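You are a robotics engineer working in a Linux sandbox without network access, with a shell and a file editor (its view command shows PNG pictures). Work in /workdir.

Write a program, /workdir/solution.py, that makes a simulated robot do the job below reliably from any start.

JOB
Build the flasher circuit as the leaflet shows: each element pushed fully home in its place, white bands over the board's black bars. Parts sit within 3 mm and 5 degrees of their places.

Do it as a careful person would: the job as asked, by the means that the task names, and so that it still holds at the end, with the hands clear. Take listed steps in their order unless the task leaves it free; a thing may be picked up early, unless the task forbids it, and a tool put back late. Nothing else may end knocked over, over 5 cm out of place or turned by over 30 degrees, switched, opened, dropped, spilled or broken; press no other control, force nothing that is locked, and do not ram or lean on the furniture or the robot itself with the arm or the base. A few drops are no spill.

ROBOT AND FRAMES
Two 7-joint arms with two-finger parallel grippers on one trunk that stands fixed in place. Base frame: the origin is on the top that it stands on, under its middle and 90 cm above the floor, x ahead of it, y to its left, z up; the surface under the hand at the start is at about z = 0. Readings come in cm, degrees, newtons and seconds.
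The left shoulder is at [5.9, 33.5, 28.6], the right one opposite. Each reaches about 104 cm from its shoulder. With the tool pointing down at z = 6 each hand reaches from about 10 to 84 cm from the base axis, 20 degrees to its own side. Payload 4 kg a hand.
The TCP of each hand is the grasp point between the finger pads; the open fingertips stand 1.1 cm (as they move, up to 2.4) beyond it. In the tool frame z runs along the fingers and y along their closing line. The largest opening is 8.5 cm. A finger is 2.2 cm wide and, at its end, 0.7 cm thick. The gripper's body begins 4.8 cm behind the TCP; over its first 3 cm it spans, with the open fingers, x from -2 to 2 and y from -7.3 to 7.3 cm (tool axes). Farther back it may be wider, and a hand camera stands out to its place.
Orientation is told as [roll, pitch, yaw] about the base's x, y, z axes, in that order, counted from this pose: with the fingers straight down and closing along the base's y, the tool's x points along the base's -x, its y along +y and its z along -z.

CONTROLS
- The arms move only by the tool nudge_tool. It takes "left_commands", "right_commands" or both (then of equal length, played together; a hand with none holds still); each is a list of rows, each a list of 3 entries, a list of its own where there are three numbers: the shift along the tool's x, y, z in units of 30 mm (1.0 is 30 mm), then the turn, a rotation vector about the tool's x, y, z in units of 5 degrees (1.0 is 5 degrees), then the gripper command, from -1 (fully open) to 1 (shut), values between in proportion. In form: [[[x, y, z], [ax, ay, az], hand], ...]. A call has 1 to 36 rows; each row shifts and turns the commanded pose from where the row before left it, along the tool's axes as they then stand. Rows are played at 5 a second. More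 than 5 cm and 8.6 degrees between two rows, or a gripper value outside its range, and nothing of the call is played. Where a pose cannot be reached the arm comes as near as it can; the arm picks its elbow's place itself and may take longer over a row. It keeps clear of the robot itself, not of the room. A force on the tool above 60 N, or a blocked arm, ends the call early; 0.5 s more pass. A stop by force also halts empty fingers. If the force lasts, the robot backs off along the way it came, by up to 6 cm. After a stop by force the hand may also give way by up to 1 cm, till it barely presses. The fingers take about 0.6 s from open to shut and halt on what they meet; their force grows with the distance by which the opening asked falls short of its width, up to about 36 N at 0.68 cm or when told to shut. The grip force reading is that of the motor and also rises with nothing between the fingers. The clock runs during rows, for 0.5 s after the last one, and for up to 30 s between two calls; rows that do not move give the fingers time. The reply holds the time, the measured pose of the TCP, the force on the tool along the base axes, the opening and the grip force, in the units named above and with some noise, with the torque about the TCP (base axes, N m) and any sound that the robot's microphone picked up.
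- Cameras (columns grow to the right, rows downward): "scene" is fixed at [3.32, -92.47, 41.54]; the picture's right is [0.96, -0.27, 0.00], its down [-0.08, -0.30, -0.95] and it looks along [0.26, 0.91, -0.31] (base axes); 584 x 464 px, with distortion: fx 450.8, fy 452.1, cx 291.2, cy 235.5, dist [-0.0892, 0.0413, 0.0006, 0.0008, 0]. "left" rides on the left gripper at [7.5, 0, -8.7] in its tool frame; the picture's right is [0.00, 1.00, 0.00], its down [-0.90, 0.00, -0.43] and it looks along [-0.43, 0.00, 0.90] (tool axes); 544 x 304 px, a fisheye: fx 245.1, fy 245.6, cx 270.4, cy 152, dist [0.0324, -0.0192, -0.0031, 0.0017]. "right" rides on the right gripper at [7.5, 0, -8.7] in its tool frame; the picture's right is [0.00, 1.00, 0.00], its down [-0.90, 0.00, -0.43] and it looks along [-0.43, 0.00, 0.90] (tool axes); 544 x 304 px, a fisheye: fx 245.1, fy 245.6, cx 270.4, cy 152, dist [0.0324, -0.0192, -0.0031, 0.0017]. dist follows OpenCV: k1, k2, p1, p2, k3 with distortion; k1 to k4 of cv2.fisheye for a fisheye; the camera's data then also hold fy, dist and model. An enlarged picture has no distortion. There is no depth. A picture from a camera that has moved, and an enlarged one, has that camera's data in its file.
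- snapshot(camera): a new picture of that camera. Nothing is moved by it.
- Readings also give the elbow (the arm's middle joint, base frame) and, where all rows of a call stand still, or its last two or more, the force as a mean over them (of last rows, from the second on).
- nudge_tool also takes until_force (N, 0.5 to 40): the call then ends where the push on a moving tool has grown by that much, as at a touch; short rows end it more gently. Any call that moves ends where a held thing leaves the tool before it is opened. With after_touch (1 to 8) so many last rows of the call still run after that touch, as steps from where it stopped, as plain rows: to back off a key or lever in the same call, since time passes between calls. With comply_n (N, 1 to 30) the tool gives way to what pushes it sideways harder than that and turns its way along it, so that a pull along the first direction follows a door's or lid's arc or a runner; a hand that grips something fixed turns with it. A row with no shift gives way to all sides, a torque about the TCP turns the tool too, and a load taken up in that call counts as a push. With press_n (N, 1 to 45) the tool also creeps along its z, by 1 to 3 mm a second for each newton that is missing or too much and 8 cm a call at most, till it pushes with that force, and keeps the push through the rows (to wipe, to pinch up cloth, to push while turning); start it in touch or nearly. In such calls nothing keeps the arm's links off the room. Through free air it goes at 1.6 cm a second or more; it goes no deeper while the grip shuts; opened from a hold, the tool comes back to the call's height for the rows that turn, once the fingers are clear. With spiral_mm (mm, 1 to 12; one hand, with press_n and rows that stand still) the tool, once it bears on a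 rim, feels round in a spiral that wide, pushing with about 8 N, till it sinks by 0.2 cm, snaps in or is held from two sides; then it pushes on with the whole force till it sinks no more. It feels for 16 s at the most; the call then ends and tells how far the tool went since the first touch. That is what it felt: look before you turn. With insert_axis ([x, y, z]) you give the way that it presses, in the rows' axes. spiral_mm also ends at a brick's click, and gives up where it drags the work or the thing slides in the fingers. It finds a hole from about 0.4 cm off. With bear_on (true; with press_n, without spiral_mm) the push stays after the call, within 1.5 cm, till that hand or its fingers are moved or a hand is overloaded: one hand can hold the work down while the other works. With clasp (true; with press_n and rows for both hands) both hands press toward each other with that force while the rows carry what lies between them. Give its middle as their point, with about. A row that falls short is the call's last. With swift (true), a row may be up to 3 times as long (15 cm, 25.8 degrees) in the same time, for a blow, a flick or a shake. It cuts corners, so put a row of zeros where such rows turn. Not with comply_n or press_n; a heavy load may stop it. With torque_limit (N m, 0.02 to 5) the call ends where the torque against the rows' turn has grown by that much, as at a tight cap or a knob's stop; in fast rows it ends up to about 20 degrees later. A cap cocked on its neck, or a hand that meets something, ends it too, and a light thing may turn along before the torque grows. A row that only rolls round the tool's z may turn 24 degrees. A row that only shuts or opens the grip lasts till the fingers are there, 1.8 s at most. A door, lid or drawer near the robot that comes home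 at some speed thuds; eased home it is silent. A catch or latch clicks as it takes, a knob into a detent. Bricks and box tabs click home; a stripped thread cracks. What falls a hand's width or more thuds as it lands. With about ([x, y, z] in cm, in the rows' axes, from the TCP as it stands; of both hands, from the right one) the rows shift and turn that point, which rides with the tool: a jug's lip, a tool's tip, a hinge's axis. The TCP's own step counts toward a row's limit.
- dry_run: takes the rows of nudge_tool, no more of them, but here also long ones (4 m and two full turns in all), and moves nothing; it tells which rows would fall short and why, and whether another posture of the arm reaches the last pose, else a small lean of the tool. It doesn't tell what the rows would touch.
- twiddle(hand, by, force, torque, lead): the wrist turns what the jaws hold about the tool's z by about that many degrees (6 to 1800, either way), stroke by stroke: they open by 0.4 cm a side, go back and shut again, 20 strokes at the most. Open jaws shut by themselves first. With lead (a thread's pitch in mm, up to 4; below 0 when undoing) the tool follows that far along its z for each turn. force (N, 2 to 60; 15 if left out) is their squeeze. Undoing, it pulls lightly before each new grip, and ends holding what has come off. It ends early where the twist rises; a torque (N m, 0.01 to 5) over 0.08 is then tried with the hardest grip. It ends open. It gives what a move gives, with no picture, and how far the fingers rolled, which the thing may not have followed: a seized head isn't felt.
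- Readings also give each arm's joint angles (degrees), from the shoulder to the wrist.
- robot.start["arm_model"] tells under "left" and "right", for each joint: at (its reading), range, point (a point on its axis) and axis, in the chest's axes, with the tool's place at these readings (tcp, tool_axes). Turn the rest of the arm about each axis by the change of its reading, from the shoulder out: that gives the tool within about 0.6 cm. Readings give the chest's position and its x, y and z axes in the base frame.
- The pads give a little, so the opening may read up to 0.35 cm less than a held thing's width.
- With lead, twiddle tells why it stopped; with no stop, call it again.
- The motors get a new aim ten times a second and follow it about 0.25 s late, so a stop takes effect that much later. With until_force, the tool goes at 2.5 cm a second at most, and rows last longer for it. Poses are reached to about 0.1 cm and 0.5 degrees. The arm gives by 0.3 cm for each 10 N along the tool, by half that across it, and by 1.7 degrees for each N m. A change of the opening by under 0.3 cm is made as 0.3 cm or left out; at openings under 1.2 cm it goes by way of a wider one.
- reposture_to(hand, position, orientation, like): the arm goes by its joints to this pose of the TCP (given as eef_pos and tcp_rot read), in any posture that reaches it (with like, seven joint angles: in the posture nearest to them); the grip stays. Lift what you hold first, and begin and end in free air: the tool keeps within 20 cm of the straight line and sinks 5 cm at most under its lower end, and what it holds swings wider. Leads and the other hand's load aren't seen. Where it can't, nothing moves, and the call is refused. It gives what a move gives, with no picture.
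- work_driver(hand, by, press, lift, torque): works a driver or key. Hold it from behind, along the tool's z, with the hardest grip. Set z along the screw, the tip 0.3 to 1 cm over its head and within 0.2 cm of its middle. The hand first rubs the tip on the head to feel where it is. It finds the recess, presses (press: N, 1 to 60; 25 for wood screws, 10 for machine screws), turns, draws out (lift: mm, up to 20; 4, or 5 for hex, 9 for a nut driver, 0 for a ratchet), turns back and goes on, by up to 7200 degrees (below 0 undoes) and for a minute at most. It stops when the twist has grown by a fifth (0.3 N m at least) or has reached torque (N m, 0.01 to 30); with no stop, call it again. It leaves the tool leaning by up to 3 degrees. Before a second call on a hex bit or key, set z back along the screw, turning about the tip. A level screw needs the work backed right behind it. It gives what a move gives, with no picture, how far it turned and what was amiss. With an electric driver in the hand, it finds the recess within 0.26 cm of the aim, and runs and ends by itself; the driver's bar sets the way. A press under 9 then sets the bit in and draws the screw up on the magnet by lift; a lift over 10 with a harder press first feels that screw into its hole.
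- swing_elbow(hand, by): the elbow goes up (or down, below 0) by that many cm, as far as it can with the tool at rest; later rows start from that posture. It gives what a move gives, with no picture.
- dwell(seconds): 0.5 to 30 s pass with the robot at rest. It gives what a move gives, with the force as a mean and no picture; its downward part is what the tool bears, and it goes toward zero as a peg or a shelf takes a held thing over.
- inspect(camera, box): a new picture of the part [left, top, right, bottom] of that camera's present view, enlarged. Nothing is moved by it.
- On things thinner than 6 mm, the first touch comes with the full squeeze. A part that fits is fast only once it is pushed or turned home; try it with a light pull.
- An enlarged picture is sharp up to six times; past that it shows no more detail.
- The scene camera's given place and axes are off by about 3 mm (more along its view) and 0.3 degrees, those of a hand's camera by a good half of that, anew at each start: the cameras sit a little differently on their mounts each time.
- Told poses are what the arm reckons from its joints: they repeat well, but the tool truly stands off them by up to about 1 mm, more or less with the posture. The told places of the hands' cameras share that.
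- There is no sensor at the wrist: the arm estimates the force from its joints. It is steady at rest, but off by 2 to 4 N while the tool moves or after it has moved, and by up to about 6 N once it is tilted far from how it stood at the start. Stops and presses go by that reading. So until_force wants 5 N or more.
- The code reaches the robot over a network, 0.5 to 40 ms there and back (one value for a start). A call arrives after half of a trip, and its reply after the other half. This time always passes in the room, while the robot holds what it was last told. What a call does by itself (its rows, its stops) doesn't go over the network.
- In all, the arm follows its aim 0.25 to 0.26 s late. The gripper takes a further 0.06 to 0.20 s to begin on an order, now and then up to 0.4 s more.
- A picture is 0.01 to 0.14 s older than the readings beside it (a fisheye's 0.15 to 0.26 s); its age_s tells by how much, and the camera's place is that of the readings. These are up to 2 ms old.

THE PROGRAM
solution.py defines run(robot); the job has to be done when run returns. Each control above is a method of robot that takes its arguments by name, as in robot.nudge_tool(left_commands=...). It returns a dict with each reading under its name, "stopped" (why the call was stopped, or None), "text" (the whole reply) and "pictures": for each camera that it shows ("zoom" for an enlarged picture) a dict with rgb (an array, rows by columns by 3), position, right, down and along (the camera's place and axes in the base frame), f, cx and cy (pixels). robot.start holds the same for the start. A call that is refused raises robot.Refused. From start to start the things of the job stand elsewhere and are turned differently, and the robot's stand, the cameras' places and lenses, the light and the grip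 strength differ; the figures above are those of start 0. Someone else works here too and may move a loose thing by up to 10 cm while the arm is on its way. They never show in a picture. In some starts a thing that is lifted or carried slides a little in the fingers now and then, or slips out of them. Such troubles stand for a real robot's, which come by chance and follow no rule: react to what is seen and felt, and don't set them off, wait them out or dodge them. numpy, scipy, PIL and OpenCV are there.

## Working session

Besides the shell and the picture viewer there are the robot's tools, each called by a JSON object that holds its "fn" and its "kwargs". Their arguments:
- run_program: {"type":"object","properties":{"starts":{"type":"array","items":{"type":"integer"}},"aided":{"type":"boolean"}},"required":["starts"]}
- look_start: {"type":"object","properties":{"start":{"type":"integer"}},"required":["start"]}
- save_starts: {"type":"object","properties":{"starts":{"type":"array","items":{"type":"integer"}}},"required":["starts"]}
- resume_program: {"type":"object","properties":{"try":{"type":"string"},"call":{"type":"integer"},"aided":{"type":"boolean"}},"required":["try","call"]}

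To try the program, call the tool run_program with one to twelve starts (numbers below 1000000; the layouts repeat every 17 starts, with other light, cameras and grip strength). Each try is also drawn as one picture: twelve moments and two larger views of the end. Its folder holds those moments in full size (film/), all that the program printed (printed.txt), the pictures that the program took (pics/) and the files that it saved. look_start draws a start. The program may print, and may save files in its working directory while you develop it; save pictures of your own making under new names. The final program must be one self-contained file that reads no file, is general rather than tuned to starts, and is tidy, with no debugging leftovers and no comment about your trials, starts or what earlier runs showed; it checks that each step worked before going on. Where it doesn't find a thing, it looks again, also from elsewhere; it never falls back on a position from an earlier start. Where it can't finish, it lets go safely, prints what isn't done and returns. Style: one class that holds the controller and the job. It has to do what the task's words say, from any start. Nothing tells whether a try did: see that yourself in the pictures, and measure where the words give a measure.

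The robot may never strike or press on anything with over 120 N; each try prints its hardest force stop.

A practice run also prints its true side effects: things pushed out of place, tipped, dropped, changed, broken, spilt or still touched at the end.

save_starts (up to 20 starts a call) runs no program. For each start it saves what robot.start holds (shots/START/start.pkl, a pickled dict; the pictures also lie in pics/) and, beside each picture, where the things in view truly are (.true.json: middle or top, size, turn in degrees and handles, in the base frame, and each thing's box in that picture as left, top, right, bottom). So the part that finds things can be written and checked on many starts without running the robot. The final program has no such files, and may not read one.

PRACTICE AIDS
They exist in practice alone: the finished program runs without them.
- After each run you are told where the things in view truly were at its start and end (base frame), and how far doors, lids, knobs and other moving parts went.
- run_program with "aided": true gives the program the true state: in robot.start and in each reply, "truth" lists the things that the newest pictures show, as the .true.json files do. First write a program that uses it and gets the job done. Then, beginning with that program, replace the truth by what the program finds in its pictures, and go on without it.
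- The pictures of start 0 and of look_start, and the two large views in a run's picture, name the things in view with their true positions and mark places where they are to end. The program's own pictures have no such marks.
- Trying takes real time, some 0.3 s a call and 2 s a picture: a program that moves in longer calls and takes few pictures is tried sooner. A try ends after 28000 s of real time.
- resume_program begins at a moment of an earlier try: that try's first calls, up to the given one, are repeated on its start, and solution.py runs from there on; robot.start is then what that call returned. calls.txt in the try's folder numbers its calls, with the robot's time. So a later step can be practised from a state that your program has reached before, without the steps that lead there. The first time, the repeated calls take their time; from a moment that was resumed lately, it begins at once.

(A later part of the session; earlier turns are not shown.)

```bash
cd /workdir; cat dev/p1_arm.py
```

```text
    # ---- readings and kinematics ----

    def tool(self, hand):
        rotation = Rotation.from_euler("xyz", self.state[hand + "_tcp_rot"], degrees=True).as_matrix()
        return pose_of(rotation @ DOWN, self.state[hand + "_eef_pos"])

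    def joints(self, hand):
        return np.radians(self.state[hand + "_joint angles"])

    def gap(self, hand):
        return self.state[hand + "_finger_gap"]

    def force(self, hand):
        return np.array(self.state[hand + "_wrist_force"])

    def read_arm(self, hand):
        model = self.state["arm_model"][hand]
        chest = pose_of(np.transpose(self.state["chest axes"]), self.state["chest position"])
        axes = unit(np.array(model["axis"]) @ chest[:3, :3].T)
        cross = np.cross(np.eye(3), axes[:, None])
        tool = pose_of(Rotation.from_matrix(np.transpose(model["tool_axes"])).as_matrix(), model["tcp"])
        low, high = np.radians(model["range"]).T
        return Record(at=np.radians(model["at"]), points=carry(chest, np.array(model["point"])), axes=axes,
                      cross=cross, square=cross @ cross, tool=chest @ tool, low=low, high=high)

    def forward(self, hand, angles):
        """Tool poses, joint places and joint axes for a stack of postures."""
        arm = self.arm[hand]
        change = (np.atleast_2d(angles) - arm.at)[..., None, None]
        turns = np.eye(3) + np.sin(change) * arm.cross + (1 - np.cos(change)) * arm.square
        rotation, offset = np.eye(3), np.zeros((len(turns), 3))
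        points, axes = np.empty((2, len(turns), 7, 3))
        for joint in range(7):
            points[:, joint], axes[:, joint] = rotation @ arm.points[joint] + offset, rotation @ arm.axes[joint]
            rotation = rotation @ turns[:, joint]
            offset = points[:, joint] - rotation @ arm.points[joint]
        return pose_of(rotation, offset) @ arm.tool, points, axes

    def reach(self, hand, goals, angles, rounds, spare=None):
        """Postures that reach the goals by the least joint motion, and by how much each still misses."""
        arm, angles = self.arm[hand], np.atleast_2d(angles)
        for index in range(rounds + 1):
            tools, points, axes = self.forward(hand, angles)
            spin = Rotation.from_matrix(goals[..., :3, :3] @ np.swapaxes(tools[:, :3, :3], 1, 2)).as_rotvec()
            error = np.hstack([(goals[..., :3, 3] - tools[:, :3, 3]) / 30, spin])
            if index == rounds or np.abs(error).max() < 1e-3:
                break
            lever = np.concatenate([np.cross(axes, tools[:, None, :3, 3] - points) / 30, axes], 2)
            normal = np.swapaxes(lever, 1, 2) @ lever + 1e-3 * np.eye(6)
            step = (lever @ np.linalg.solve(normal, error[..., None]))[..., 0]
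            angles = angles + step * np.minimum(1, 0.5 / (np.abs(step).max(1, keepdims=True) + 1e-9))
            if spare is not None:
                angles = np.clip(angles, arm.low + spare, arm.high - spare)
        return angles, length(error)

    def follow(self, hand, angles, poses):
        """The postures through which rows along these poses take the arm, and whether it can keep to them."""
        arm, angles = self.arm[hand], np.atleast_2d(angles)
        track, fine = [], np.ones(len(angles), bool)
        for pose in poses:
            moved, miss = self.reach(hand, pose, angles, 3)
            fine &= (miss < 4e-3) & (np.abs(moved - angles).max(1) < 0.4)
            fine &= ((moved > arm.low + 0.05) & (moved < arm.high - 0.05)).all(1)
            angles = moved
            track.append(moved)
        return np.stack(track, 1), fine

    # ---- the robot's shape and the room ----

    @staticmethod
    def tip(gap):
        """How far the fingertips stand beyond the TCP."""
        return np.interp(gap, [0, 1.7, 2.5, 3.6, 4.7, 6.4, 8.5], [2.38, 2.4, 2.37, 2.28, 2.14, 1.8, 1.12])

    def hand_boxes(self, gap):
        """The gripper in its tool frame: both pads first, then the rest of the fingers, the body and camera."""
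        tip, inner, frame = self.tip(gap), gap / 2, np.eye(4)
        finger = [(1.1, 0.0, 0.73, 3.75, 0.0), (0.8, 0.7, 1.35, 3.9, 0.68), (0.8, 1.3, 1.9, 3.9, 2.0),
                  (1.5, 0.0, 3.1, 5.4, 3.7), (1.9, -0.3, 3.1 + (3.9 - inner) / 2, 7.3, 5.4)]
        boxes = [block(frame, (-wide, side * (inner + near), tip - back), (wide, side * (inner + far), tip - front))
                 for wide, near, far, back, front in finger for side in (-1, 1)]
        return boxes + [block(frame, low, high) for low, high in (
            ((-2, -7, -9), (2, 7, -4.8)), ((-3.8, -3.8, -14.5), (3.8, 3.8, -7.8)),
            ((-5.6, -2.2, -10.5), (-2, 2.2, -6.5)), ((6.0, -2.2, -12), (10, 2.2, -8.3)))]

    def hand_points(self, gap):
        """Points over the gripper's outside, close together on the fingers."""
        points = []
        for index, (pose, half) in enumerate(self.hand_boxes(gap)):
            counts = np.ceil(2 * half / (0.4 if index < 4 else 0.8 if index < 8 else 1.8)).astype(int) + 1
            grid = np.stack(np.meshgrid(*(np.linspace(-1, 1, n) for n in counts)), -1).reshape(-1, 3)
            outside = (np.abs(grid[:, :2]).max(1) == 1) | (grid[:, 2] == 1)
            points.append(carry(pose, grid[outside] * half))
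        return np.vstack(points)

    def spheres(self, hand, angles, gap=None):
        """Balls that cover the arm (the first twelve), the hand and what it holds: middles and radii."""
        tools, points, _ = self.forward(hand, angles)
        gap = self.gap(hand) if gap is None else gap
        links = [(1, 3, 0.3, 5.5), (1, 3, 0.55, 5.5), (1, 3, 0.8, 6.0), (1, 3, 1.0, 7.0), (3, 5, 0.25, 6.0),
                 (3, 5, 0.5, 5.0), (3, 5, 0.75, 5.0), (3, 5, 1.0, 5.8), (5, 6, 0.35, 4.8), (5, 6, 0.7, 4.4)]
        middles = np.stack([points[:, a] + share * (points[:, b] - points[:, a]) for a, b, share, _ in links], 1)
        balls = [(5.0, -2.2, -16.0, 3.5), (5.0, 2.2, -16.0, 3.5), (0, 0, -14.5, 4.4), (0, 0, -9.5, 4.2),
                 (8.0, 0, -10.0, 2.8), (-4.0, 0, -8.7, 2.8), (0, 0, -6.3, 2.6)]
        for side in (-1, 1):
            inner, tip = side * gap / 2, self.tip(gap)
            balls += [(0, side * 4.9, -6.6, 2.6), (0, inner + side * 1.6, tip - 4.8, 2.1),
                      (0, inner + side * 0.7, tip - 2.6, 1.4), (0, inner + side * 0.5, tip - 0.9, 1.3)]
        part = self.held[hand]
        if part is not None:
            balls += [(*carry(part.in_hand, np.array([[0, 0, -0.5]]))[0], 2.6 + 0.5 * (part.kind == "transistor"))]
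        balls = np.array(balls)
        return np.concatenate([middles, carry(tools, balls[:, :3])], 1), np.r_[[link[3] for link in links], balls[:, 3]]

    @staticmethod
    def part_boxes(kind, pose):
        """An element's body, then its pins."""
        half = HALF[kind]
        return [(pose, half)] + [(pose @ shift(x, y, -half[2] - PIN_LENGTH / 2),
                                  np.array([PIN_RADIUS, PIN_RADIUS, PIN_LENGTH / 2])) for x, y in PINS[kind]]

    def robot_boxes(self):
        """The robot's mast and the columns that its arms stand on."""
        boxes = [block(np.eye(4), (-10, -4.2, 0), (5.2, 4.2, 10.5)),
                 block(turn(y=-0.1), (-6, -2.8, 0), (2.5, 2.8, 120))]
        for hand, spin in itertools.product(HANDS, np.arange(4) * np.pi / 4):
            boxes.append(block(shift(*self.arm[hand].points[0, :2]) @ turn(z=spin), (-4.8, -2, 0), (4.8, 2, 22)))
        return boxes

    def board_box(self):
        return block(self.board, BOARD * (-0.5, -0.5, -1), BOARD * (0.5, 0.5, 0))

    def room(self):
        """What stands still, the table first. Until it has been looked at, the table counts as laden."""
        frame = np.eye(4)
        boxes = [block(frame, (-99, -199, -9), (199, 199, 0)), block(frame, (-99, self.wall, 0), (199, 199, 199)),
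                 block(frame, (-99, -199, 0), (-9, 199, 199))] + self.robot_boxes()
        if self.fixtures is None:
            return boxes + [block(frame, (x, -199, 0), (199, 199, z)) for x, z in ((12, 9), (58, 27), (66, 199))]
        return boxes + [self.board_box()] + self.fixtures

    def obstacles(self, near=None, within=20.0, without=None):
        """The room and the elements that are not in a hand, or those of them that come near a point."""
        boxes = self.room()
        for part in self.parts:
            if part is not without and part.pose is not None:
                boxes += self.part_boxes(part.kind, part.pose)
        return boxes if near is None else [box for box in boxes if distance_to([box], near) < within]

    def clearance(self, hand, angles, arm_only=False, other=None):
        """For each posture, how far the arm keeps from the room, from itself and from the other arm."""
        angles = np.atleast_2d(angles)
        middles, radii = self.spheres(hand, angles)
        boxes = self.room() + [(part.pose @ shift(z=-0.6), HALF[part.kind] + (0, 0, 0.9))
                               for part in self.parts if part.pose is not None]
        count = 12 if arm_only else len(radii)
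        clear = (distance_to(boxes, middles[:, :count]) - radii[:count]).min(1)
        own = np.concatenate([middles[:, :3], self.arm[hand].points[[1]] - [[0, 0, 0], [0, 0, 8]]
                              + np.zeros((len(angles), 1, 1))], 1)
        clear = np.minimum(clear, (length(middles[:, 7:, None] - own[:, None]) - radii[7:, None] - 5.5).min((1, 2)))
        others, sizes = self.spheres(OTHER[hand], self.joints(OTHER[hand]) if other is None else other)
        apart = length(middles[:, :, None] - others[:, None]) - radii[:, None] - sizes
        if arm_only:
            apart[:, 12:, 12:] = 99.0
        shoulder = self.arm[OTHER[hand]].points[1] - [[0, 0, 0], [0, 0, 8]]
        beside = length(middles[:, :, None] - shoulder) - radii[:, None] - 6.5
        return np.minimum(clear, np.minimum(apart.min((1, 2)), beside.min((1, 2))))

    # ---- moving ----

    def play(self, hand, poses, rest=0, **options):
        """Rows through the poses, then some that stand still. Tells whether the call ran to its end."""
        rows, last = [], self.aim[hand]
        for pose in poses:
            for step in between(last, pose, 4.9, np.radians(8.5)):
                move = inverse(last) @ step
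                spin = Rotation.from_matrix(move[:3, :3]).as_rotvec(degrees=True)
                rows.append([(move[:3, 3] / 3).tolist(), (spin / 5).tolist(), self.grip[hand]])
                last = step
        rows += [[[0, 0, 0], [0, 0, 0], self.grip[hand]]] * rest
        for first in range(0, len(rows), 36):
            self.state = self.robot.nudge_tool(**{hand + "_commands": rows[first:first + 36]}, **options)
            if self.state["stopped"]:
                break
        miss = inverse(last) @ self.tool(hand)
        done = not self.state["stopped"] and length(miss[:3, 3]) < 2.0 and angle_of(miss) < 0.1
        self.aim[hand] = last if done and "press_n" not in options else self.tool(hand)
        return done

    def line(self, hand, goal, step=4.5, **options):
        return self.play(hand, between(self.aim[hand], goal, step), **options)

    def settle(self, hand, goal, within=0.04, rounds=3):
        """Small corrections until the measured pose is the goal."""
        for _ in range(rounds):
            miss = inverse(self.tool(hand)) @ goal
            if length(miss[:3, 3]) < within and angle_of(miss) < 0.005:
                break
            self.play(hand, [self.aim[hand] @ miss], rest=1)

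    def set_gap(self, hand, gap):
        """Opens the fingers to a width; a width of zero shuts them on whatever is there."""
        self.grip[hand] = float(np.clip(1 - gap / 4.25, -1, 1))
        self.play(hand, [], rest=1)
        if gap > 0 and abs(self.gap(hand) - gap) > 0.35:
            self.play(hand, [], rest=3)

    def repose(self, hand, angles):
        """One move by the joints."""
        goal = self.forward(hand, angles)[0][0]
        with warnings.catch_warnings():
            warnings.simplefilter("ignore")
            orientation = Rotation.from_matrix(goal[:3, :3] @ DOWN).as_euler("xyz", degrees=True)
        try:
            self.state = self.robot.reposture_to(hand=hand, position=goal[:3, 3].tolist(),
                                                 orientation=orientation.tolist(), like=np.degrees(angles).tolist())
        except self.robot.Refused:
            return False
        done = not self.state["stopped"] and length(self.tool(hand)[:3, 3] - goal[:3, 3]) < 1.0
        self.aim[hand] = goal if done else self.tool(hand)
        return done

    def strain(self, hand, angles):
        """How awkward each posture is: elbow swung aside, joints near their ends, far from where the arm is."""
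        arm = self.arm[hand]
        spare = np.minimum(angles - arm.low, arm.high - angles)
        odd = 0.8 * angles[:, 2] ** 2 + 3 * np.minimum(angles[:, 1] + 0.15, 0) ** 2
        odd += 4 * np.minimum(angles[:, 5] - 0.3, 0) ** 2 + 6 * (np.minimum(spare - 0.3, 0) ** 2).sum(1)
        return odd + 0.35 * np.abs(angles - self.joints(hand)).max(1)

    def seeds(self, hand, count):
        """Postures from which to search: the present one, then common ones."""
        spread = self.random.normal(size=(count, 7)) * (0.6, 0.2, 0.5, 0.2, 0.6, 0.3, 0)
        common = np.radians([20, 25, 0, 95, 0, 65, 0]) + spread
        common[:, 6] = np.linspace(-2.4, 2.4, count)
        common[0] = self.joints(hand)
        return common

    def postures(self, hand, goal, then=(), close=False, count=24):
        """Good postures at a goal from which rows along the poses in then can be played, the best first."""
        angles, miss = self.reach(hand, goal, self.seeds(hand, count), 25, spare=0.1)
        angles = angles[miss < 3e-3]
        if len(angles):
            clear = self.clearance(hand, angles, arm_only=close)
            cost = self.strain(hand, angles) + 0.3 * np.maximum(3 - clear, 0)
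            angles = angles[np.argsort(cost)][clear[np.argsort(cost)] > 0.6]
        return angles[self.can_go_on(hand, angles, then)] if len(angles) else angles

    def can_go_on(self, hand, angles, then):
        if not len(then):
            return np.ones(len(angles), bool)
        track, fine = self.follow(hand, angles, then)
        clear = self.clearance(hand, track.reshape(-1, 7), arm_only=True).reshape(track.shape[:2])
        return fine & (clear.min(1) > 0.4)

    def passable(self, hand, track):
        """Whether postures along a way keep clear, or at its ends at least as clear as the ends themselves."""
        clear = self.clearance(hand, track.reshape(-1, 7)).reshape(track.shape[:-1])
        ramp = np.linspace(0, 4, clear.shape[-1])
        needed = np.minimum(1.2, np.minimum(clear[..., :1] - 0.3 + ramp, clear[..., -1:] - 0.3 + ramp[::-1]))
        return (clear > needed).all(-1)

    def ways(self, hand, goal):
        """Ways by the joints to a posture, as lists of the postures at their bends."""
        start = self.joints(hand)
        steps = int(np.abs(goal - start).max() / 0.12) + 6
        if self.passable(hand, np.linspace(start, goal, steps)):
            yield [start, goal]
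        arm = self.arm[hand]
        for spread in (0.2, 0.4, 0.7):
            share = self.random.uniform(0.2, 0.8, (40, 1))
            bends = start + share * (goal - start) + self.random.normal(size=(40, 7)) * spread
            bends[:, 1] -= spread / 2
            bends = np.clip(bends, arm.low + 0.15, arm.high - 0.15)
            bends = bends[self.clearance(hand, bends) > 2.5]
            for bend in bends[np.argsort(np.abs(bends - start).max(1) + np.abs(bends - goal).max(1))][:12]:
                if self.passable(hand, np.vstack([np.linspace(start, bend, steps), np.linspace(bend, goal, steps)])):
                    yield [start, bend, goal]

    def rows_for(self, hand, way, goal, then):
        """Poses along a way, if rows through them leave the arm clear and in nearly the planned posture."""
        dense = np.vstack([np.linspace(a, b, 80) for a, b in zip(way, way[1:])])
        tools = self.forward(hand, dense)[0]
        moves = inverse(tools[:-1]) @ tools[1:]
        paces = np.maximum(length(moves[:, :3, 3]) / 4.2, angle_of(moves) / np.radians(7.5))
        gone = np.r_[0, np.cumsum(np.maximum(paces, np.abs(np.diff(dense, axis=0)).max(1) / 0.2))]
        marks = np.linspace(0, gone[-1], int(gone[-1]) + 2)[1:]
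        poses = self.forward(hand, np.stack([np.interp(marks, gone, column) for column in dense.T], 1))[0]
        poses[-1] = goal
        track, fine = self.follow(hand, way[0], poses)
        end = track[:, -1]
        if fine[0] and self.strain(hand, end)[0] < self.strain(hand, way[-1][None])[0] + 0.5:
            if self.clearance(hand, end, arm_only=True)[0] > 0.6 and self.can_go_on(hand, end, then)[0]:
                if self.passable(hand, np.vstack([way[0], track[0]])):
                    return poses
        return None

    def travel(self, hand, goal, then=(), postures=None):
        """Takes the tool through free air to a goal. Tells whether it got there."""
        postures = self.postures(hand, goal, then) if postures is None else postures
        carried = self.held[hand] is not None
        for angles in postures[:4]:
            for way in itertools.islice(self.ways(hand, angles), 2):
                poses = self.rows_for(hand, way, goal, then)
                if poses is not None:
                    arrived = self.play(hand, poses, rest=2)
                else:
                    stops = [stop for a, b in zip(way, way[1:])
                             for stop in np.linspace(a, b, int(np.abs(b - a).max() / 1.6) + 2)[1:]]
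                    arrived = all(self.repose(hand, stop) for stop in stops) and self.play(hand, [goal], rest=1)
                if arrived and length(self.tool(hand)[:3, 3] - goal[:3, 3]) < 0.5:
                    return True
                if carried and self.gap(hand) < 0.8:
                    return False
                if np.abs(self.joints(hand) - way[0]).max() > 0.02:
                    break
        return False

    def park(self, hand):
        """Takes a hand up and to its own side."""
        side = 1 if hand == "left" else -1
        for x, y, z, spin in ((30, 29, 26, np.pi), (34, 22, 32, np.pi), (30, 29, 34, np.pi / 2)):
            if self.travel(hand, shift(x, side * y, z) @ turn(z=spin) @ pose_of(DOWN)):
                return True
        return False
```

```bash
cd /workdir; cat dev/p2_board.py dev/p3_colour.py
```

```text
    # ---- pictures ----

    def picture(self, hand, target=None, radius=4.0, box=None):
        """An enlarged picture from a hand's camera, of a box of its view or of a ball about a point."""
        lens = self.robot.start["pictures"][hand]
        rows, columns = lens["rgb"].shape[:2]
        if box is None:
            x, y, z = carry(inverse(self.camera_of(self.tool(hand))), target[None])[0]
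            middle = np.array([lens["cx"], lens["cy"]]) + lens["f"] * np.arctan2(np.hypot(x, y), z) * unit(np.array([x, y]))
            half = np.clip(lens["f"] * np.arctan(radius / np.sqrt(x * x + y * y + z * z)), 45, 140)
            middle = np.clip(middle, half, (columns - half, rows - half))
            box = [*(middle - half), *(middle + half)]
        shot = self.robot.inspect(camera=hand, box=[int(round(edge)) for edge in box])["pictures"]["zoom"]
        axes = Rotation.from_matrix(np.column_stack([shot["right"], shot["down"], shot["along"]])).as_matrix()
        middles, radii = self.spheres(OTHER[hand], self.joints(OTHER[hand]))
        count = 12 if self.held[OTHER[hand]] is not None else len(radii)
        view = Record(hand=hand, rgb=shot["rgb"], told=pose_of(axes, shot["position"]), told_f=shot["f"],
                      middle=np.array([shot["cx"], shot["cy"]]), tool=self.tool(hand), gap=self.gap(hand),
                      holding=self.held[hand] is not None, others=(middles[0, :count], radii[:count]), maps={})
        self.rectify(view)
        return view

    def rectify(self, view, mount=None):
        """Corrects a view by what is known of how its camera really sits."""
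        mount = self.mount[view.hand] if mount is None else mount
        view.pose, view.f = view.told @ twist(mount[:6]), view.told_f * (1 + mount[6])
        view.eye = view.pose[:3, 3]

    @staticmethod
    def camera_of(tool):
        lean = turn(y=-CAMERA_LEAN) @ turn(z=np.pi / 2)
        return tool @ shift(*CAMERA_AT) @ lean

    @staticmethod
    def tool_for(eye, target, heading, row=0.25):
        """The tool pose that puts the camera at eye and the target a little above the middle of its picture."""
        sight = unit(np.asarray(target, float) - eye)
        across = unit(np.cross(sight, [np.cos(heading), np.sin(heading), 0.0]))
        frame = pose_of(np.column_stack([np.cross(across, sight), across, sight]), eye)
        return frame @ turn(y=CAMERA_LEAN - row) @ shift(*-CAMERA_AT)

    @staticmethod
    def project(view, points):
        local = (points - view.eye) @ view.pose[:3, :3]
        return view.middle + view.f * local[..., :2] / np.maximum(local[..., 2:], 0.1)

    @staticmethod
    def ground(view, pixels, height):
        """Where the rays through pixels meet a level plane."""
        rays = np.concatenate([(pixels - view.middle) / view.f, np.ones(pixels.shape[:-1] + (1,))], -1)
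        rays = rays @ view.pose[:3, :3].T
        return view.eye + rays * (height - view.eye[2]) / np.minimum(rays[..., 2:], -1e-3)

    def blot(self, view, image, corners):
        """Paints out what a convex thing covers in a picture."""
        if ((corners - view.eye) @ view.pose[:3, 2]).min() > 0.5:
            outline = np.clip(self.project(view, corners), -4000, 4000).round().astype(np.int32)
            cv2.fillConvexPoly(image, cv2.convexHull(outline), 0)

    def free_of_robot(self, view):
        """The part of a picture that shows neither the other arm nor, unless they hold something, the fingers."""
        if "free" not in view.maps:
            free = np.pad(np.ones(np.subtract(view.rgb.shape[:2], 4), np.uint8), 2)
            for pose, half in [] if view.holding else self.hand_boxes(view.gap)[:-3]:
                self.blot(view, free, carry(view.tool @ pose, corners_of(half + 0.04)))
            for middle, radius in zip(*view.others):
                self.blot(view, free, middle + 1.1 * radius * unit(corners_of(np.ones(3))))
            for pose, half in self.robot_boxes():
                for height in np.arange(2 - half[2], min(half[2], 40 - half[2]), 4.0):
                    self.blot(view, free, carry(pose @ shift(z=height), corners_of(np.r_[half[:2], 2.0])))
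            view.maps["free"] = free
        return view.maps["free"]

    def in_sight(self, view, points, border=3):
        """Whether points lie in a picture and are not behind the robot."""
        pixels = self.project(view, points)
        inside = ((pixels > border) & (pixels < np.array(view.rgb.shape[1::-1]) - 1 - border)).all(-1)
        return inside & (sample(self.free_of_robot(view), pixels) > 0)

    @staticmethod
    def grey(view):
        if "grey" not in view.maps:
            view.maps["grey"] = cv2.GaussianBlur(view.rgb.astype(np.float32).mean(2), (0, 0), 0.7)
        return view.maps["grey"]

    # ---- the board ----

    def sockets(self, place):
        return carry(place.frame, np.pad(PINS[place.kind], ((0, 0), (0, 1))))

    def marks(self):
        """The round black marks that are not covered by an element, in the board's frame."""
        empty = [self.sockets(place) for place in self.places if place.part is None]
        return np.vstack(empty + [np.pad(JUNCTIONS, ((0, 0), (0, 1)))])

    def spot_board(self, view):
        """The board's pose from the pattern of its sockets, anywhere in a picture; None if it isn't there."""
        grey = np.log(self.grey(view) + 5)
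        size = SOCKET_RADIUS * view.f / (view.eye[2] - BOARD[2])
        spots = cv2.GaussianBlur(grey, (0, 0), 1.4 * size) - cv2.GaussianBlur(grey, (0, 0), 0.6 * size)
        rows, columns = np.nonzero((spots == cv2.dilate(spots, np.ones((7, 7)))) & (spots > 0.2))
        strongest = np.argsort(-spots[rows, columns])[:300]
        found = self.ground(view, np.stack([columns, rows], 1)[strongest].astype(float), BOARD[2])
        found, marks = found[:, 0] + 1j * found[:, 1], self.marks() @ (1, 1j, 0)
        first, second = np.nonzero(np.abs(np.abs(found[:, None] - found) - 1.9) < 0.2)
        best, board = min(14, len(marks) * 0.55), None
        for a, b in zip(*np.nonzero(np.triu(np.abs(np.abs(marks[:, None] - marks) - 1.9) < 0.01))):
            for i, j in zip(first, second):
                spin = (found[j] - found[i]) / (marks[b] - marks[a])
                spin /= abs(spin)
                offset = found[i] - spin * marks[a]
                for tolerance in (0.7, 0.35):
                    apart = np.abs((spin * marks + offset)[:, None] - found)
                    close = apart.min(1) < tolerance
                    if close.sum() <= best:
                        break
                    model, seen = marks[close], found[apart.argmin(1)[close]]
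                    spin = np.vdot(model - model.mean(), seen - seen.mean())
                    spin /= abs(spin)
                    offset = seen.mean() - spin * model.mean()
                else:
                    best, board = close.sum(), shift(offset.real, offset.imag, BOARD[2]) @ turn(z=np.angle(spin))
        return board

    def centre_marks(self, view, board, marks, search=0.55):
        """Those marks that show whole near where they are expected, and the pixels of their middles."""
        grey, covers = self.grey(view), [self.part_boxes(p.kind, p.pose)[0] for p in self.parts if p.pose is not None]
        if self.held[view.hand] is not None:
            covers.append((view.tool @ self.held[view.hand].in_hand, HALF[self.held[view.hand].kind]))
        angles = np.linspace(0, 2 * np.pi, 24, endpoint=False)
        rays, radii = np.stack([np.cos(angles), np.sin(angles), 0 * angles], 1), np.linspace(0.05, 0.42, 38)
        grid = np.mgrid[-search:search:15j, -search:search:15j, 0:1].reshape(3, -1).T
        points = carry(board, marks)
        shown = self.in_sight(view, points, 8) & ~hidden_by(covers, view.eye, points)
        kept, pixels = [], []
        for mark, point in zip(marks[shown], points[shown]):
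            inner, outer = (np.log(5 + sample(grey, self.project(view, point + grid[:, None] + radius * rays)))
                            for radius in (0.12, 0.42))
            point = point + grid[(np.quantile(outer, 0.3, axis=1) - inner.mean(1)).argmax()]
            for _ in range(3):
                profiles = sample(grey, self.project(view, point + rays[:, None] * radii[:, None]))
                dark, light = np.median(profiles[:, :4]), np.median(profiles[:, -12:])
                lit = np.clip((profiles - dark) / max(light - dark, 1.0) * 3 - 1, 0, 1)
                rim = radii[-1] - np.maximum.accumulate(lit, 1).sum(1) * 0.01
                good = np.abs(rim - SOCKET_RADIUS) < 0.12
                for tolerance in (0.05, 0.025):
                    basis = np.c_[rays[:, :2], np.ones(len(rays))]
                    circle = np.linalg.lstsq(basis[good], rim[good], rcond=None)[0]
                    good = np.abs(basis @ circle - rim) < tolerance
                point = point + (circle[0], circle[1], 0)
            if good.sum() >= 15 and abs(circle[2] - SOCKET_RADIUS) < 0.05 and light > 1.8 * dark:
                kept.append(mark)
                pixels.append(self.project(view, point))
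        return np.reshape(kept, (-1, 3)), np.reshape(pixels, (-1, 2))

    def calibrate(self, views):
        """Finds the board and how both cameras really sit, from views of its sockets."""
        seen = [(view, *self.centre_marks(view, self.board, self.marks(), 0.7)) for view in views]
        seen = [entry for entry in seen if len(entry[1]) >= 8]
        mount_spread = np.array([0.2, 0.2, 0.3, 0.004, 0.004, 0.004, 0.003])
        arm_spread = np.array([0.04, 0.04, 0.04, 0.0007, 0.0007, 0.0007])

        def unpack(values):
            board = self.board @ shift(values[0], values[1]) @ turn(z=values[2] / 20)
            return board, dict(zip(HANDS, values[3:17].reshape(2, 7) * mount_spread))

        def misfit(values):
            board, mounts = unpack(values)
            errors = [values[3:]]
            for (view, marks, pixels), slack in zip(seen, values[17:].reshape(-1, 6)):
                self.rectify(view, mounts[view.hand] + np.r_[slack * arm_spread, 0])
                error = (self.project(view, carry(board, marks)) - pixels).ravel() / 0.3
                errors.append(error / (1 + error ** 2 / 4) ** 0.25)
            return np.concatenate(errors)

        self.board, self.mount = unpack(least_squares(misfit, np.zeros(17 + 6 * len(seen)), max_nfev=30).x)
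        for view in views:
            self.rectify(view)
            view.maps.clear()

    def look(self, hand, eye, target, boxes=None, radius=5.0, headings=None):
        """Pictures of a target from a camera place, with the hand turned whichever way is easiest."""
        eye, options = np.asarray(eye, float), []
        for heading in np.arange(8) * np.pi / 4 if headings is None else headings:
            goal = self.tool_for(eye, target, heading)
            postures = self.postures(hand, goal, count=10)
            if len(postures):
                options.append((self.strain(hand, postures[:1])[0], goal, postures))
        for _, goal, postures in sorted(options, key=lambda option: option[0])[:2]:
            if self.travel(hand, goal, postures=postures):
                if boxes is None:
                    return [self.picture(hand, np.asarray(target, float), radius)]
                return [self.picture(hand, box=box) for box in boxes]
        return []

    def find_board(self, hand):
        """Looks for the board from above, further and further afield."""
        for x, y in ((33, 0), (33, 15), (33, -15), (22, 0), (44, 0), (33, 30), (33, -30)):
            for view in self.look(hand, (x, y, 46), (x, y, 0), radius=20, headings=(0, np.pi)):
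                board = self.spot_board(view)
                if board is not None:
                    self.board = board
                    return view
        return None

    # ---- colours ----

    @staticmethod
    def tone_of(rgb):
        red, green, blue = np.moveaxis(np.log(np.asarray(rgb, np.float32) + 4), -1, 0)
        return np.stack([red - green, blue - green, (red + green + blue) / 3], -1)

    def balance(self, views):
        """Learns each camera's white from the board, and the table's colour from the strip in front of it."""
        paper = carry(self.board, np.mgrid[-9:9:19j, -14:14:29j, 0:1].reshape(3, -1).T)
        strip = carry(self.board, np.mgrid[-22:-12:11j, -20:20:41j, 0:1].reshape(3, -1).T - UP * BOARD[2])
        whites, tables = {hand: [] for hand in HANDS}, []
        for view in views:
            seen = [points[self.in_sight(view, points)] for points in (paper, strip)]
            tones = [np.median(self.tone_of(sample(view.rgb, self.project(view, points))), 0)
                     for points in seen if len(points) > 60]
            if len(seen[0]) > 60:
                whites[view.hand].append(tones[0] * (1, 1, 0))
                tables += [tone - tones[0] for tone in tones[1:]]
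        for hand in HANDS:
            self.white[hand] = np.median(whites[hand] or whites[OTHER[hand]], 0).astype(np.float32)
        if tables:
            self.colours["table"] = tuple(np.median(tables, 0))

    def lit(self, view):
        """How bright white would be in each part of a picture, judged by the table, the wood and the board."""
        if "lit" not in view.maps:
            tones = self.tone_of(cv2.resize(view.rgb, (68, 68), interpolation=cv2.INTER_AREA)) - self.white[view.hand]
            pixels = (np.mgrid[0:68, 0:68].T + 0.5) * view.rgb.shape[0] / 68
            on_board = (np.abs(carry(inverse(self.board), self.ground(view, pixels, BOARD[2]))[..., :2])
                        < BOARD[:2] / 2).all(-1)
            guess, weight = np.zeros((2, 68, 68), np.float32)
            for name, where in (("table", ~on_board), ("wood", ~on_board), ("link", on_board)):
                match = where & (length(tones[..., :2] - self.colours[name][:2]) < 0.08)
                guess[match], weight[match] = tones[match, 2] - self.colours[name][2], 1.0
            usual = np.quantile(guess[weight > 0], 0.6) if weight.sum() > 50 else 5.1
            weight *= np.abs(guess - usual) < 0.4
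            blur = np.clip(4.0 * view.f / view.eye[2] * 68 / view.rgb.shape[0], 4, 20)
            view.maps["lit"] = ((cv2.GaussianBlur(guess * weight, (0, 0), blur) + 0.02 * usual)
                                / (cv2.GaussianBlur(weight, (0, 0), blur) + 0.02))
        return view.maps["lit"]

    def cut_out(self, view, low, high, scale):
        """A part of a picture, scaled, as a view of its own that holds tones in place of colours."""
        size = np.maximum(((high - low) * scale).astype(int), 2)
        pixels = np.mgrid[0:size[0], 0:size[1]].T / scale + low
        soft = cv2.GaussianBlur(view.rgb.astype(np.float32), (0, 0), max(0.6, 0.5 / scale))
        tones = self.tone_of(sample(soft, pixels)) - self.white[view.hand]
        tones[..., 2] -= sample(self.lit(view), (pixels + 0.5) * 68 / view.rgb.shape[0] - 0.5)
        return Record(pose=view.pose, eye=view.eye, f=view.f * scale, middle=(view.middle - low) * scale,
                      tones=tones, free=sample(self.free_of_robot(view), pixels) * np.float32(1))

    def unlikeness(self, tones):
        """How unlike each tone is to each of the known colours, allowing for shade and for glare."""
        def spaced(tone):
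            strength = length(tone[..., :2])[..., None] + 1e-6
            return np.concatenate([tone[..., :2] * np.arcsinh(strength / 0.3) / strength * 8, tone[..., 2:] * 4], -1)

        def logs(colour):
            return np.array([colour[0], 0, colour[1]]) + colour[2] - (colour[0] + colour[1]) / 3

        shade, glare = (grid.reshape(-1, 1) for grid in np.meshgrid((0.12, 0.25, 0.5, 1.0, 1.4), (0, 0.03, 0.09, 0.25)))
        light = shade * np.exp(2.2 * logs(np.multiply(self.colours["table"], (1, 1, 0))) * (shade < 0.3) * 0.6)
        flat, result = spaced(tones).reshape(-1, 3).astype(np.float32), []
        for name, colour in self.colours.items():
            rarity = 1.1 * np.log(shade) ** 2 + 14 * glare + 6 * (shade < 0.2) * (name in ("table", "wood"))
            looks = self.tone_of(200 * (light * np.exp(2.2 * logs(colour)) + glare) ** (1 / 2.2) - 4) - UP * np.log(200)
            looks = spaced(looks).astype(np.float32)
            result.append((looks @ flat.T * -2 + (length(looks)[:, None] ** 2 + rarity).astype(np.float32)).min(0))
        return (np.stack(result, -1) + length(flat)[:, None] ** 2).reshape(tones.shape[:-1] + (-1,))

    def labelled(self, view):
        """A whole picture at half size with the name of the likeliest colour at each pixel."""
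        if "labelled" not in view.maps:
            small = self.cut_out(view, np.zeros(2), np.array(view.rgb.shape[1::-1]), 0.5)
            small.labels = np.where(small.free > 0, self.unlikeness(small.tones).argmin(-1), 255).astype(np.uint8)
            view.maps["labelled"] = small
        return view.maps["labelled"]
```

```bash
cd /workdir; cat dev/p4_fit.py dev/p5_scene.py
```

```text
    # ---- fitting boxes to pictures ----

    def patches(self, views, kind, centre, covers, detail=20.0, most=4):
        """Cut-outs of the views that show a point best, each with a map of how well its colours suit a kind."""
        radius, ranked, found = length(HALF[kind]) + 2.0, [], []
        probes = centre + corners_of(HALF[kind] if kind in SLABS else np.ones(3))
        for view in views:
            shown = (self.in_sight(view, probes) & ~hidden_by(covers, view.eye, probes)).mean()
            if shown > 0.2:
                ranked.append([shown ** 2 / length(view.eye - centre), view])
        while ranked and len(found) < most:
            view = ranked.pop(int(np.argmax([entry[0] for entry in ranked])))[1]
            for entry in ranked:
                entry[0] *= min(1.0, 0.3 + 2 * length(unit(entry[1].eye - centre) - unit(view.eye - centre)))
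            density = view.f / max((centre - view.eye) @ view.pose[:3, 2], 5.0)
            low, high = (np.clip(self.project(view, centre) + side * radius * density, 0, view.rgb.shape[0])
                         for side in (-1, 1))
            patch = self.cut_out(view, low, high, min(1.0, detail / density))
            unlike = self.unlikeness(patch.tones)
            own = NAMES.index("wood" if kind in SLABS else kind)
            lead = np.delete(unlike, own, -1).min(-1) - unlike[..., own]
            patch.image = np.dstack([patch.tones * (1.5, 1.5, 1), 0.5 + 0.5 * np.tanh(lead / 1.5)]).astype(np.float32)
            for pose, half in covers:
                inner, eye = carry(inverse(pose), np.array([centre, view.eye]))
                face = np.argmax(np.abs(inner) - half)
                if eye[face] * np.sign(inner[face]) < half[face]:
                    self.blot(patch, patch.free, carry(pose, corners_of(half)))
            patch.free[[0, -1]] = patch.free[:, [0, -1]] = 0
            patch.grain = max(0.04, 1.3 / min(density, detail))
            found.append(patch)
        return found

    def agreement(self, patches, half, poses, reach=0.0):
        """How well the edges of a box in each pose lie on the edges and colours that the patches show."""
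        along = np.repeat(np.arange(3), 3)
        first, second = (along + 1) % 3, (along + 2) % 3
        signs = np.zeros((9, 3))
        signs[range(9), first], signs[range(9), second] = np.tile([[1, 1, -1], [1, -1, 1]], 3)
        axes, core = np.eye(3)[along], half - BEVEL
        steps = axes[:, None] * (core[along, None] * np.linspace(-0.85, 0.85, 6))[..., None]
        widths = np.array([1.0, 0.35, 0.65, 0.65, 0.35, 1.0])
        total, weights = np.zeros((2, len(poses)))
        for patch in patches:
            eye = carry(inverse(poses), patch.eye[None])
            facing = np.abs(eye[:, 0]) > core
            faces = facing[:, first] * (signs[range(9), first] > 0) * 1 + facing[:, second] * (signs[range(9), second] > 0)
            middles = signs * np.sign(eye) * core
            across = np.cross(axes, unit(middles - eye))
            weight = length(across) * half[along]
            across = unit(across) * np.sign((across * middles).sum(-1, keepdims=True))
            offsets = (BEVEL * (faces == 1))[..., None, None] + np.outer(np.maximum(reach * widths, patch.grain), (-1, 1))
            points = (middles[:, :, None] + steps)[..., None, :] + offsets[..., None] * across[:, :, None, None]
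            pixels = self.project(patch, carry(poses, points.reshape(len(poses), -1, 3)))
            seen = sample(patch.image, pixels).reshape(len(poses), 9, 6, 2, 4)
            shown = sample(patch.free, pixels).reshape(len(poses), 9, 6, 2).min(-1) * weight[..., None]
            change = seen[..., 0, :] - seen[..., 1, :]
            contrast = length(change[..., :3])
            contrast = contrast ** 2 / (contrast ** 2 + 0.02)
            outline = shown * (faces == 1)[..., None]
            total += (outline * (contrast + change[..., 3])).sum((1, 2)) / 2
            total += (shown * (faces == 2)[..., None] * (contrast - 0.25 + np.abs(change[..., 3]))).sum((1, 2)) / 3
            weights += outline.sum((1, 2))
        return total / (weights + 3 * half.sum() / 4)

    def polish(self, patches, half, pose, spread, frame=np.eye(4), rounds=10, count=90):
        """The best pose near a given one, and its agreement; spread is the doubt along and about a frame's axes."""
        spread, pivot = np.asarray(spread, float), pose_of(frame[:3, :3], pose[:3, 3])
        mean, scatter, rest = np.zeros(6), np.eye(6), inverse(pivot) @ pose
        widest = min(0.45, 1.2 * max(spread[:3].max(), spread[3:].max() * half.max()))
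        for reach in np.geomspace(widest, 0.06, rounds):
            steps = mean + self.random.normal(size=(count, 6)) @ np.linalg.cholesky(scatter + 1e-6 * np.eye(6)).T
            merit = self.agreement(patches, half, pivot @ twist(steps * spread) @ rest, reach)
            best = steps[np.argsort(0.002 * (steps ** 2) @ (spread > 0) - merit)[:count // 7]]
            scatter = 0.3 * scatter + 0.7 * (best - mean).T @ (best - mean) / len(best)
            mean = best.mean(0)
        pose = pivot @ twist(mean * spread) @ rest
        return pose, self.agreement(patches, half, pose[None], 0.15)[0]

    def pins_seen(self, patches, kind, pose, covers):
        """Above zero where pins show as this pose has them, below zero where they should show and don't."""
        depths = HALF[kind][2] + np.array([0.35, 0.6, 0.85, 1.1, 1.3])
        points = carry(pose, np.array([[x, y, -depth] for x, y in PINS[kind] for depth in depths]))
        total = 0.0
        for patch in patches:
            across = np.cross(pose[:3, 2], unit(points - patch.eye))
            offsets = np.array([-0.42, -0.12, 0, 0.12, 0.42])[:, None, None] * unit(across)
            pixels = self.project(patch, points + offsets)
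            seen = sample(patch.image, pixels)[..., :3]
            ridge = (length(seen[1:4] - (seen[0] + seen[4]) / 2) - 0.6 * length(seen[0] - seen[4])).max(0).clip(0)
            shown = sample(patch.free, pixels).min(0) * ~hidden_by(covers + [(pose, HALF[kind] + 0.1)], patch.eye, points)
            total += (shown * length(across) ** 2 * (ridge ** 2 / (ridge ** 2 + 0.012) - 0.35)).mean()
        return total / len(patches)

    def print_seen(self, patches, kind, pose):
        """Above zero where the white band, or a transistor's symbol, shows on the top as this pose has it."""
        if kind == "transistor":
            strokes = np.array(SYMBOL, float)
            bright = np.vstack([np.linspace(start, end, 6)[1:-1] for start, end in strokes])
            aside = np.repeat(unit(strokes[:, 1] - strokes[:, 0]) @ [[0, 1], [-1, 0]], 4, axis=0)
            spots = bright + np.array([-0.24, -0.06, 0, 0.06, 0.24])[:, None, None] * aside
        elif kind in BANDED:
            band = np.array(list(itertools.product(1.8 - BAND * np.array([0.35, 0.7]), (-0.6, -0.35, 0.35, 0.6))))
            spots = np.stack([band, -band])
        else:
            return 0.0
        points = carry(pose @ shift(z=HALF[kind][2]), np.pad(spots, ((0, 0), (0, 0), (0, 1))))
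        total = weights = 0.0
        for patch in patches:
            pixels = self.project(patch, points)
            tones = sample(patch.tones, pixels)
            if kind == "transistor":
                lead = (tones[1:4, :, 2].max(0) - tones[[0, 4], :, 2].mean(0)) / 0.4
            else:
                lead = (length(tones[1, :, :2]) - length(tones[0, :, :2])) / 0.35
            weight = sample(patch.free, pixels).min(0) * max(unit(patch.eye - points[0, 0]) @ pose[:3, 2] - 0.25, 0)
            total, weights = total + (weight * np.tanh(lead)).mean(), weights + weight.mean()
        return total / (weights + 0.1)

    def orient(self, patches, part, pose, covers, loose=True):
        """Of the poses that fill the same box, the one that pins and print speak for. Notes how clearly they do."""
        kind, half = part.kind, HALF[part.kind]
        turns = Rotation.create_group("O").as_matrix()
        poses = pose @ pose_of(turns[np.abs(np.abs(turns) @ half - half).max(1) < 0.11])
        prints = np.array([self.print_seen(patches, kind, option) for option in poses])
        merit = np.array([self.pins_seen(patches, kind, option, covers) for option in poses]) + 0.4 * prints
        if loose:
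            tips = carry(poses, np.c_[PINS[kind], np.full(len(PINS[kind]), -half[2] - PIN_LENGTH)])
            sunk = np.where(poses[:, 2, 2] > 0.95, tips[..., 2].min(1), distance_to(self.room(), tips).min(1))
            afloat = distance_to(self.room(), pose[None, :3, 3])[0] > half[2] + 0.7
            merit += np.minimum(sunk + 0.4, 0) - (0.1 + 0.3 * afloat) * (poses[:, 2, 2] < -0.8)
        best = merit.argmax()
        same_top = poses[:, :3, 2] @ poses[best, :3, 2] > 0.5
        part.top_known = merit[best] - merit[~same_top].max() > 0.15
        rivals = same_top & (np.arange(len(poses)) != best)
        part.turn_known = kind not in KEYED or prints[best] - prints[rivals].max() > 0.3
        return poses[best]

    def rests(self, kind, point):
        """The level poses in which an element can rest near a point, but for its turn about the vertical."""
        half, supports = HALF[kind], [0.0]
        for pose, size in self.slabs + [self.board_box()]:
            if (np.abs(carry(inverse(pose), point[None])[0, :2]) < size[:2] + 1.5).all():
                supports.append(pose[2, 3] + size[2])
        ways = [(turn(x=np.pi / 2), half[1]), (turn(), half[2])]
        ways += [(turn(), half[2] + PIN_LENGTH) if kind == "transistor" else (turn(y=np.pi / 2), half[0])]
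        return [shift(point[0], point[1], support + height) @ way for support in supports for way, height in ways]

    def fit(self, kind, views, point, without=None):
        """The element of a kind that the views show near a point; None if they show none."""
        half = HALF[kind]
        covers = [box for box in self.obstacles(point, 25, without)[1:] if distance_to([box], point) > 0.3]
        patches = self.patches(views, kind, point, covers)
        if not patches:
            return None
        grid = np.mgrid[-0.4:0.4:3j, -0.4:0.4:3j, 0:1, 0:1, 0:1, 0:np.pi:np.pi / 12].reshape(6, -1).T
        seeds = []
        for rest in self.rests(kind, point):
            rays = np.array([unit(point - patch.eye) for patch in patches])
            pivot = shift(*point + (rays / rays[:, 2:]).mean(0) * (rest[2, 3] + 0.5 - point[2]) - 0.5 * UP)
            poses = pivot @ twist(grid) @ pose_of(rest[:3, :3])
            merit = self.agreement(patches, half, poses, 0.45)
            seeds.append((merit.max(), poses[merit.argmax()]))
        seeds = [pose for _, pose in sorted(seeds, key=lambda seed: -seed[0])[:2]]
        pose, merit = max((self.polish(patches, half, seed, (0.3, 0.3, 0, 0, 0, 0.15), rounds=7, count=50)
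                           for seed in seeds), key=lambda found: found[1])
        part = Record(kind=kind, in_hand=None, level=True, seated=False, merit=merit)
        baseline = max(length(unit(patch.eye - point) - unit(patches[0].eye - point)) for patch in patches)
        if baseline > 0.2 and 0.25 < merit < 0.88:
            free, gain = self.polish(patches, half, pose, (0.2, 0.2, 0.3, 0.15, 0.15, 0.1), rounds=7, count=60)
            if gain < 0.8:
                tilts = turn(*0.6 * np.array([[1, -1, 0, 0], [0, 0, 1, -1], [0, 0, 0, 0]]))
                rough = [self.polish(patches, half, pose_of(tilt[:3, :3] @ seed[:3, :3], seed[:3, 3]),
                                     (0.3, 0.3, 0.4, 0.25, 0.25, 0.2), rounds=5, count=50)
                         for seed in seeds for tilt in tilts]
                rough = max(rough, key=lambda found: found[1])[0]
                free, gain = max((free, gain), self.polish(patches, half, rough, (0.15,) * 3 + (0.1,) * 3),
                                 key=lambda found: found[1])
            if gain > merit + 0.06:
                pose, part.merit = self.levelled(kind, free), gain
                part.level = pose is not free
                if part.level:
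                    pose = self.polish(patches, half, pose, (0.1, 0.1, 0, 0, 0, 0.05), rounds=5, count=40)[0]
        part.pose = self.orient(patches, part, pose, covers)
        part.stereo = baseline > 0.2
        return part

    def levelled(self, kind, pose):
        """The level resting pose that is nearly this one, or else the pose itself."""
        axis = np.abs(pose[2, :3]).argmax()
        upward = pose[:3, axis] * np.sign(pose[2, axis])
        heights = np.array([rest[2, 3] for rest in self.rests(kind, pose[:3, 3])
                            if abs(np.abs(rest[2, :3]) @ HALF[kind] - HALF[kind][axis]) < 0.11])
        height = heights[np.abs(heights - pose[2, 3]).argmin()]
        if upward[2] < np.cos(np.radians(12.5)) or abs(height - pose[2, 3]) > 0.5:
            return pose
        return pose_of(turn(*np.cross(upward, UP))[:3, :3] @ pose[:3, :3], np.r_[pose[:2, 3], height])

    # ---- what stands on the table ----

    def from_above(self, views, points, read):
        """The mean of what the views show at points of the room, and whether any of them sees each."""
        total, count = np.zeros((2,) + points.shape[:-1], np.float32)
        for view in views:
            small, shown = self.labelled(view), self.in_sight(view, points)
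            total[shown] += sample(np.float32(read(small)), self.project(small, points[shown]))
            count += shown
        return total / np.maximum(count, 1), count > 0

    def find_fixtures(self, views):
        """Finds the racks, the other kit's tray, the leaflets and the walls."""
        step, floor = 0.5, self.board @ shift(z=-BOARD[2])
        xs, ys = np.arange(-30, 30, step), np.arange(-56, 62, step)
        grid = carry(floor, np.stack(np.meshgrid(xs, ys, [0.0], indexing="ij"), -1)[:, :, 0])
        wood, _ = self.from_above(views, grid + 1.5 * UP, lambda small: small.labels == NAMES.index("wood"))
        table, _ = self.from_above(views, grid, lambda small: small.labels == NAMES.index("table"))
        bright, seen = self.from_above(views, grid, lambda small: small.tones[..., 2])

        self.slabs, fixtures = [], []
        for kind in ("tray", "rack", "rack"):
            half, options = HALF[kind], []
            for spin in np.radians(np.arange(-40, 41, 5)):
                window = np.mgrid[-18:18.1:step, -18:18.1:step].transpose(1, 2, 0) @ turn(z=spin)[:2, :2]
                beyond = (np.abs(window) - half[:2]).max(-1)
                inner, outer = np.abs(beyond + 1) < 1, np.abs(beyond - 1) < 1
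                match = cv2.filter2D(wood, -1, inner / inner.sum() - outer / outer.sum(), borderType=cv2.BORDER_CONSTANT)
                row, column = np.unravel_index(match.argmax(), match.shape)
                options.append((match.max(), floor @ shift(xs[row], ys[column], half[2]) @ turn(z=spin)))
            merit, pose = max(options, key=lambda option: option[0])
            if merit > 0.5:
                patches = self.patches(views, kind, pose[:3, 3], [self.board_box()], detail=10.0, most=8)
                pose = self.polish(patches, half, pose, (0.3, 0.3, 0, 0, 0, 0.03), count=50)[0]
                wood[distance_to([(pose, half)], grid) < 1] = 0
                self.slabs.append((pose, half))
                if kind == "tray":
                    fixtures += [block(pose, (-13.2, -6.6, 0), (13.2, 4.4, 5.2)), block(pose, (-14, -60, 0), (14, -1.5, 14))]

        rise = np.clip(np.roll(bright, -1, 0) - np.roll(bright, 1, 0), -0.1, 0.25) * seen * np.roll(seen, -1, 0)
        row = np.where(xs > BOARD[0] / 2 + 2, rise[:, np.abs(ys) < BOARD[1] / 2].mean(1), -1).argmax()
        edge = np.pad((rise[row - 1:row + 2].max(0) - 0.12) * seen[row], int(LEAFLET[1] / step))
        for _ in range(2):
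            match = ndimage.uniform_filter1d(edge, int(LEAFLET[1] / step), mode="constant")
            middle = ys[0] - LEAFLET[1] + step * match.argmax()
            if match.max() > 0.01:
                frame = floor @ shift(xs[row] - step / 2, middle) @ turn(y=LEAFLET_LEAN)
                fixtures.append(block(frame, (0, -LEAFLET[1] / 2 - 0.7, 0), (12, LEAFLET[1] / 2 + 0.7, LEAFLET[2])))
                edge[np.abs(np.arange(len(edge)) - match.argmax()) * step < LEAFLET[1] / 2 + 3] = -0.1
        self.fixtures = self.slabs + fixtures + [block(floor, (xs[row] + LEAFLET[0], -199, 0), (199, 199, 199))]

        bare = (np.median(table[np.abs(xs) < 15], 0) > 0.6) | (ys < 42)
        self.wall = max(self.wall, grid[len(xs) // 2, np.argmin(np.r_[bare[:-1], False]), 1] - 1.0)

    def tall_things(self):
        return [box for box in self.room() if box[0][2, 3] + box[1][2] > 3]

    def blobs(self, view):
        """Where a view shows patches of an element's colour and about its size: kinds and middles."""
        small, found = self.labelled(view), []
        for kind in KINDS:
            mask = (small.labels == NAMES.index(kind)).astype(np.uint8)
            if kind == "link":
                self.blot(small, mask, carry(self.board_box()[0], corners_of(BOARD / 2 + 0.1)))
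            density = small.f / length(view.eye - self.ground(small, small.middle, 1.5))
            brush = np.ones((max(2, int(0.4 * density)),) * 2, np.uint8)
            mask = cv2.morphologyEx(cv2.morphologyEx(mask, cv2.MORPH_CLOSE, brush), cv2.MORPH_OPEN, brush)
            for contour in cv2.findContours(mask, cv2.RETR_EXTERNAL, cv2.CHAIN_APPROX_SIMPLE)[0]:
                outline = self.ground(small, cv2.convexHull(contour)[:, 0].astype(float), 1.7)[:, :2].astype(np.float32)
                area = cv2.contourArea(outline) / HALF[kind].prod() ** (2 / 3)
                if 1.4 < area < 16:
                    point = np.r_[cv2.minAreaRect(outline)[0], 1.7]
                    sight = point + np.outer(np.arange(0, 4, 0.25), (view.eye - point) / (view.eye[2] - point[2]))
                    clear = distance_to(self.slabs + [self.board_box()], sight - 1.6 * UP) > 0
                    point = sight[len(clear) - np.argmin(np.r_[clear[::-1], False]) if clear[-1] else 0]
                    if point[0] > 0 and not hidden_by(self.tall_things(), view.eye, point[None])[0]:
                        found.append(Record(kind=kind, point=point, eye=view.eye))
        return found

    def recognise(self, views, near=None, within=99.0):
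        """Renews the list of loose elements, for all of the table or within a distance of a point."""
        def concerned(point):
            return near is None or length((point - near)[:2]) < within

        self.parts = [part for part in self.parts if part.seated or part.pose is None or not concerned(part.pose[:3, 3])]
        blobs = [blob for view in views for blob in self.blobs(view) if concerned(blob.point)]
        points, kinds = np.reshape([blob.point for blob in blobs], (-1, 3)), np.array([blob.kind for blob in blobs])
        together = (length(points[:, None] - points) < 1.7) & (kinds[:, None] == kinds)
        open_ones = distance_to([(part.pose, HALF[part.kind]) for part in self.parts if part.pose is not None], points) > 0.4
        open_ones &= distance_to(self.tall_things(), points) > 0.3
        found = []
        while open_ones.any():
            group = together[((together & open_ones).sum(1) * open_ones).argmax()] & open_ones
            open_ones &= ~group
            part = self.fit(str(kinds[group][0]), views, np.median(points[group], 0))
            if part is not None and part.merit > 0.5 and distance_to(self.tall_things(), part.pose[None, :3, 3])[0] > 0.6:
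                found.append(part)
                if part.merit > 0.7:
                    open_ones &= distance_to([(part.pose, HALF[part.kind])], points) > 0.5
        for part in sorted(found, key=lambda part: -part.merit):
            bodies = [(other.pose, HALF[other.kind]) for other in self.parts if other.pose is not None]
            if distance_to(bodies, part.pose[None, :3, 3])[0] > 0.4:
                self.parts.append(part)
```

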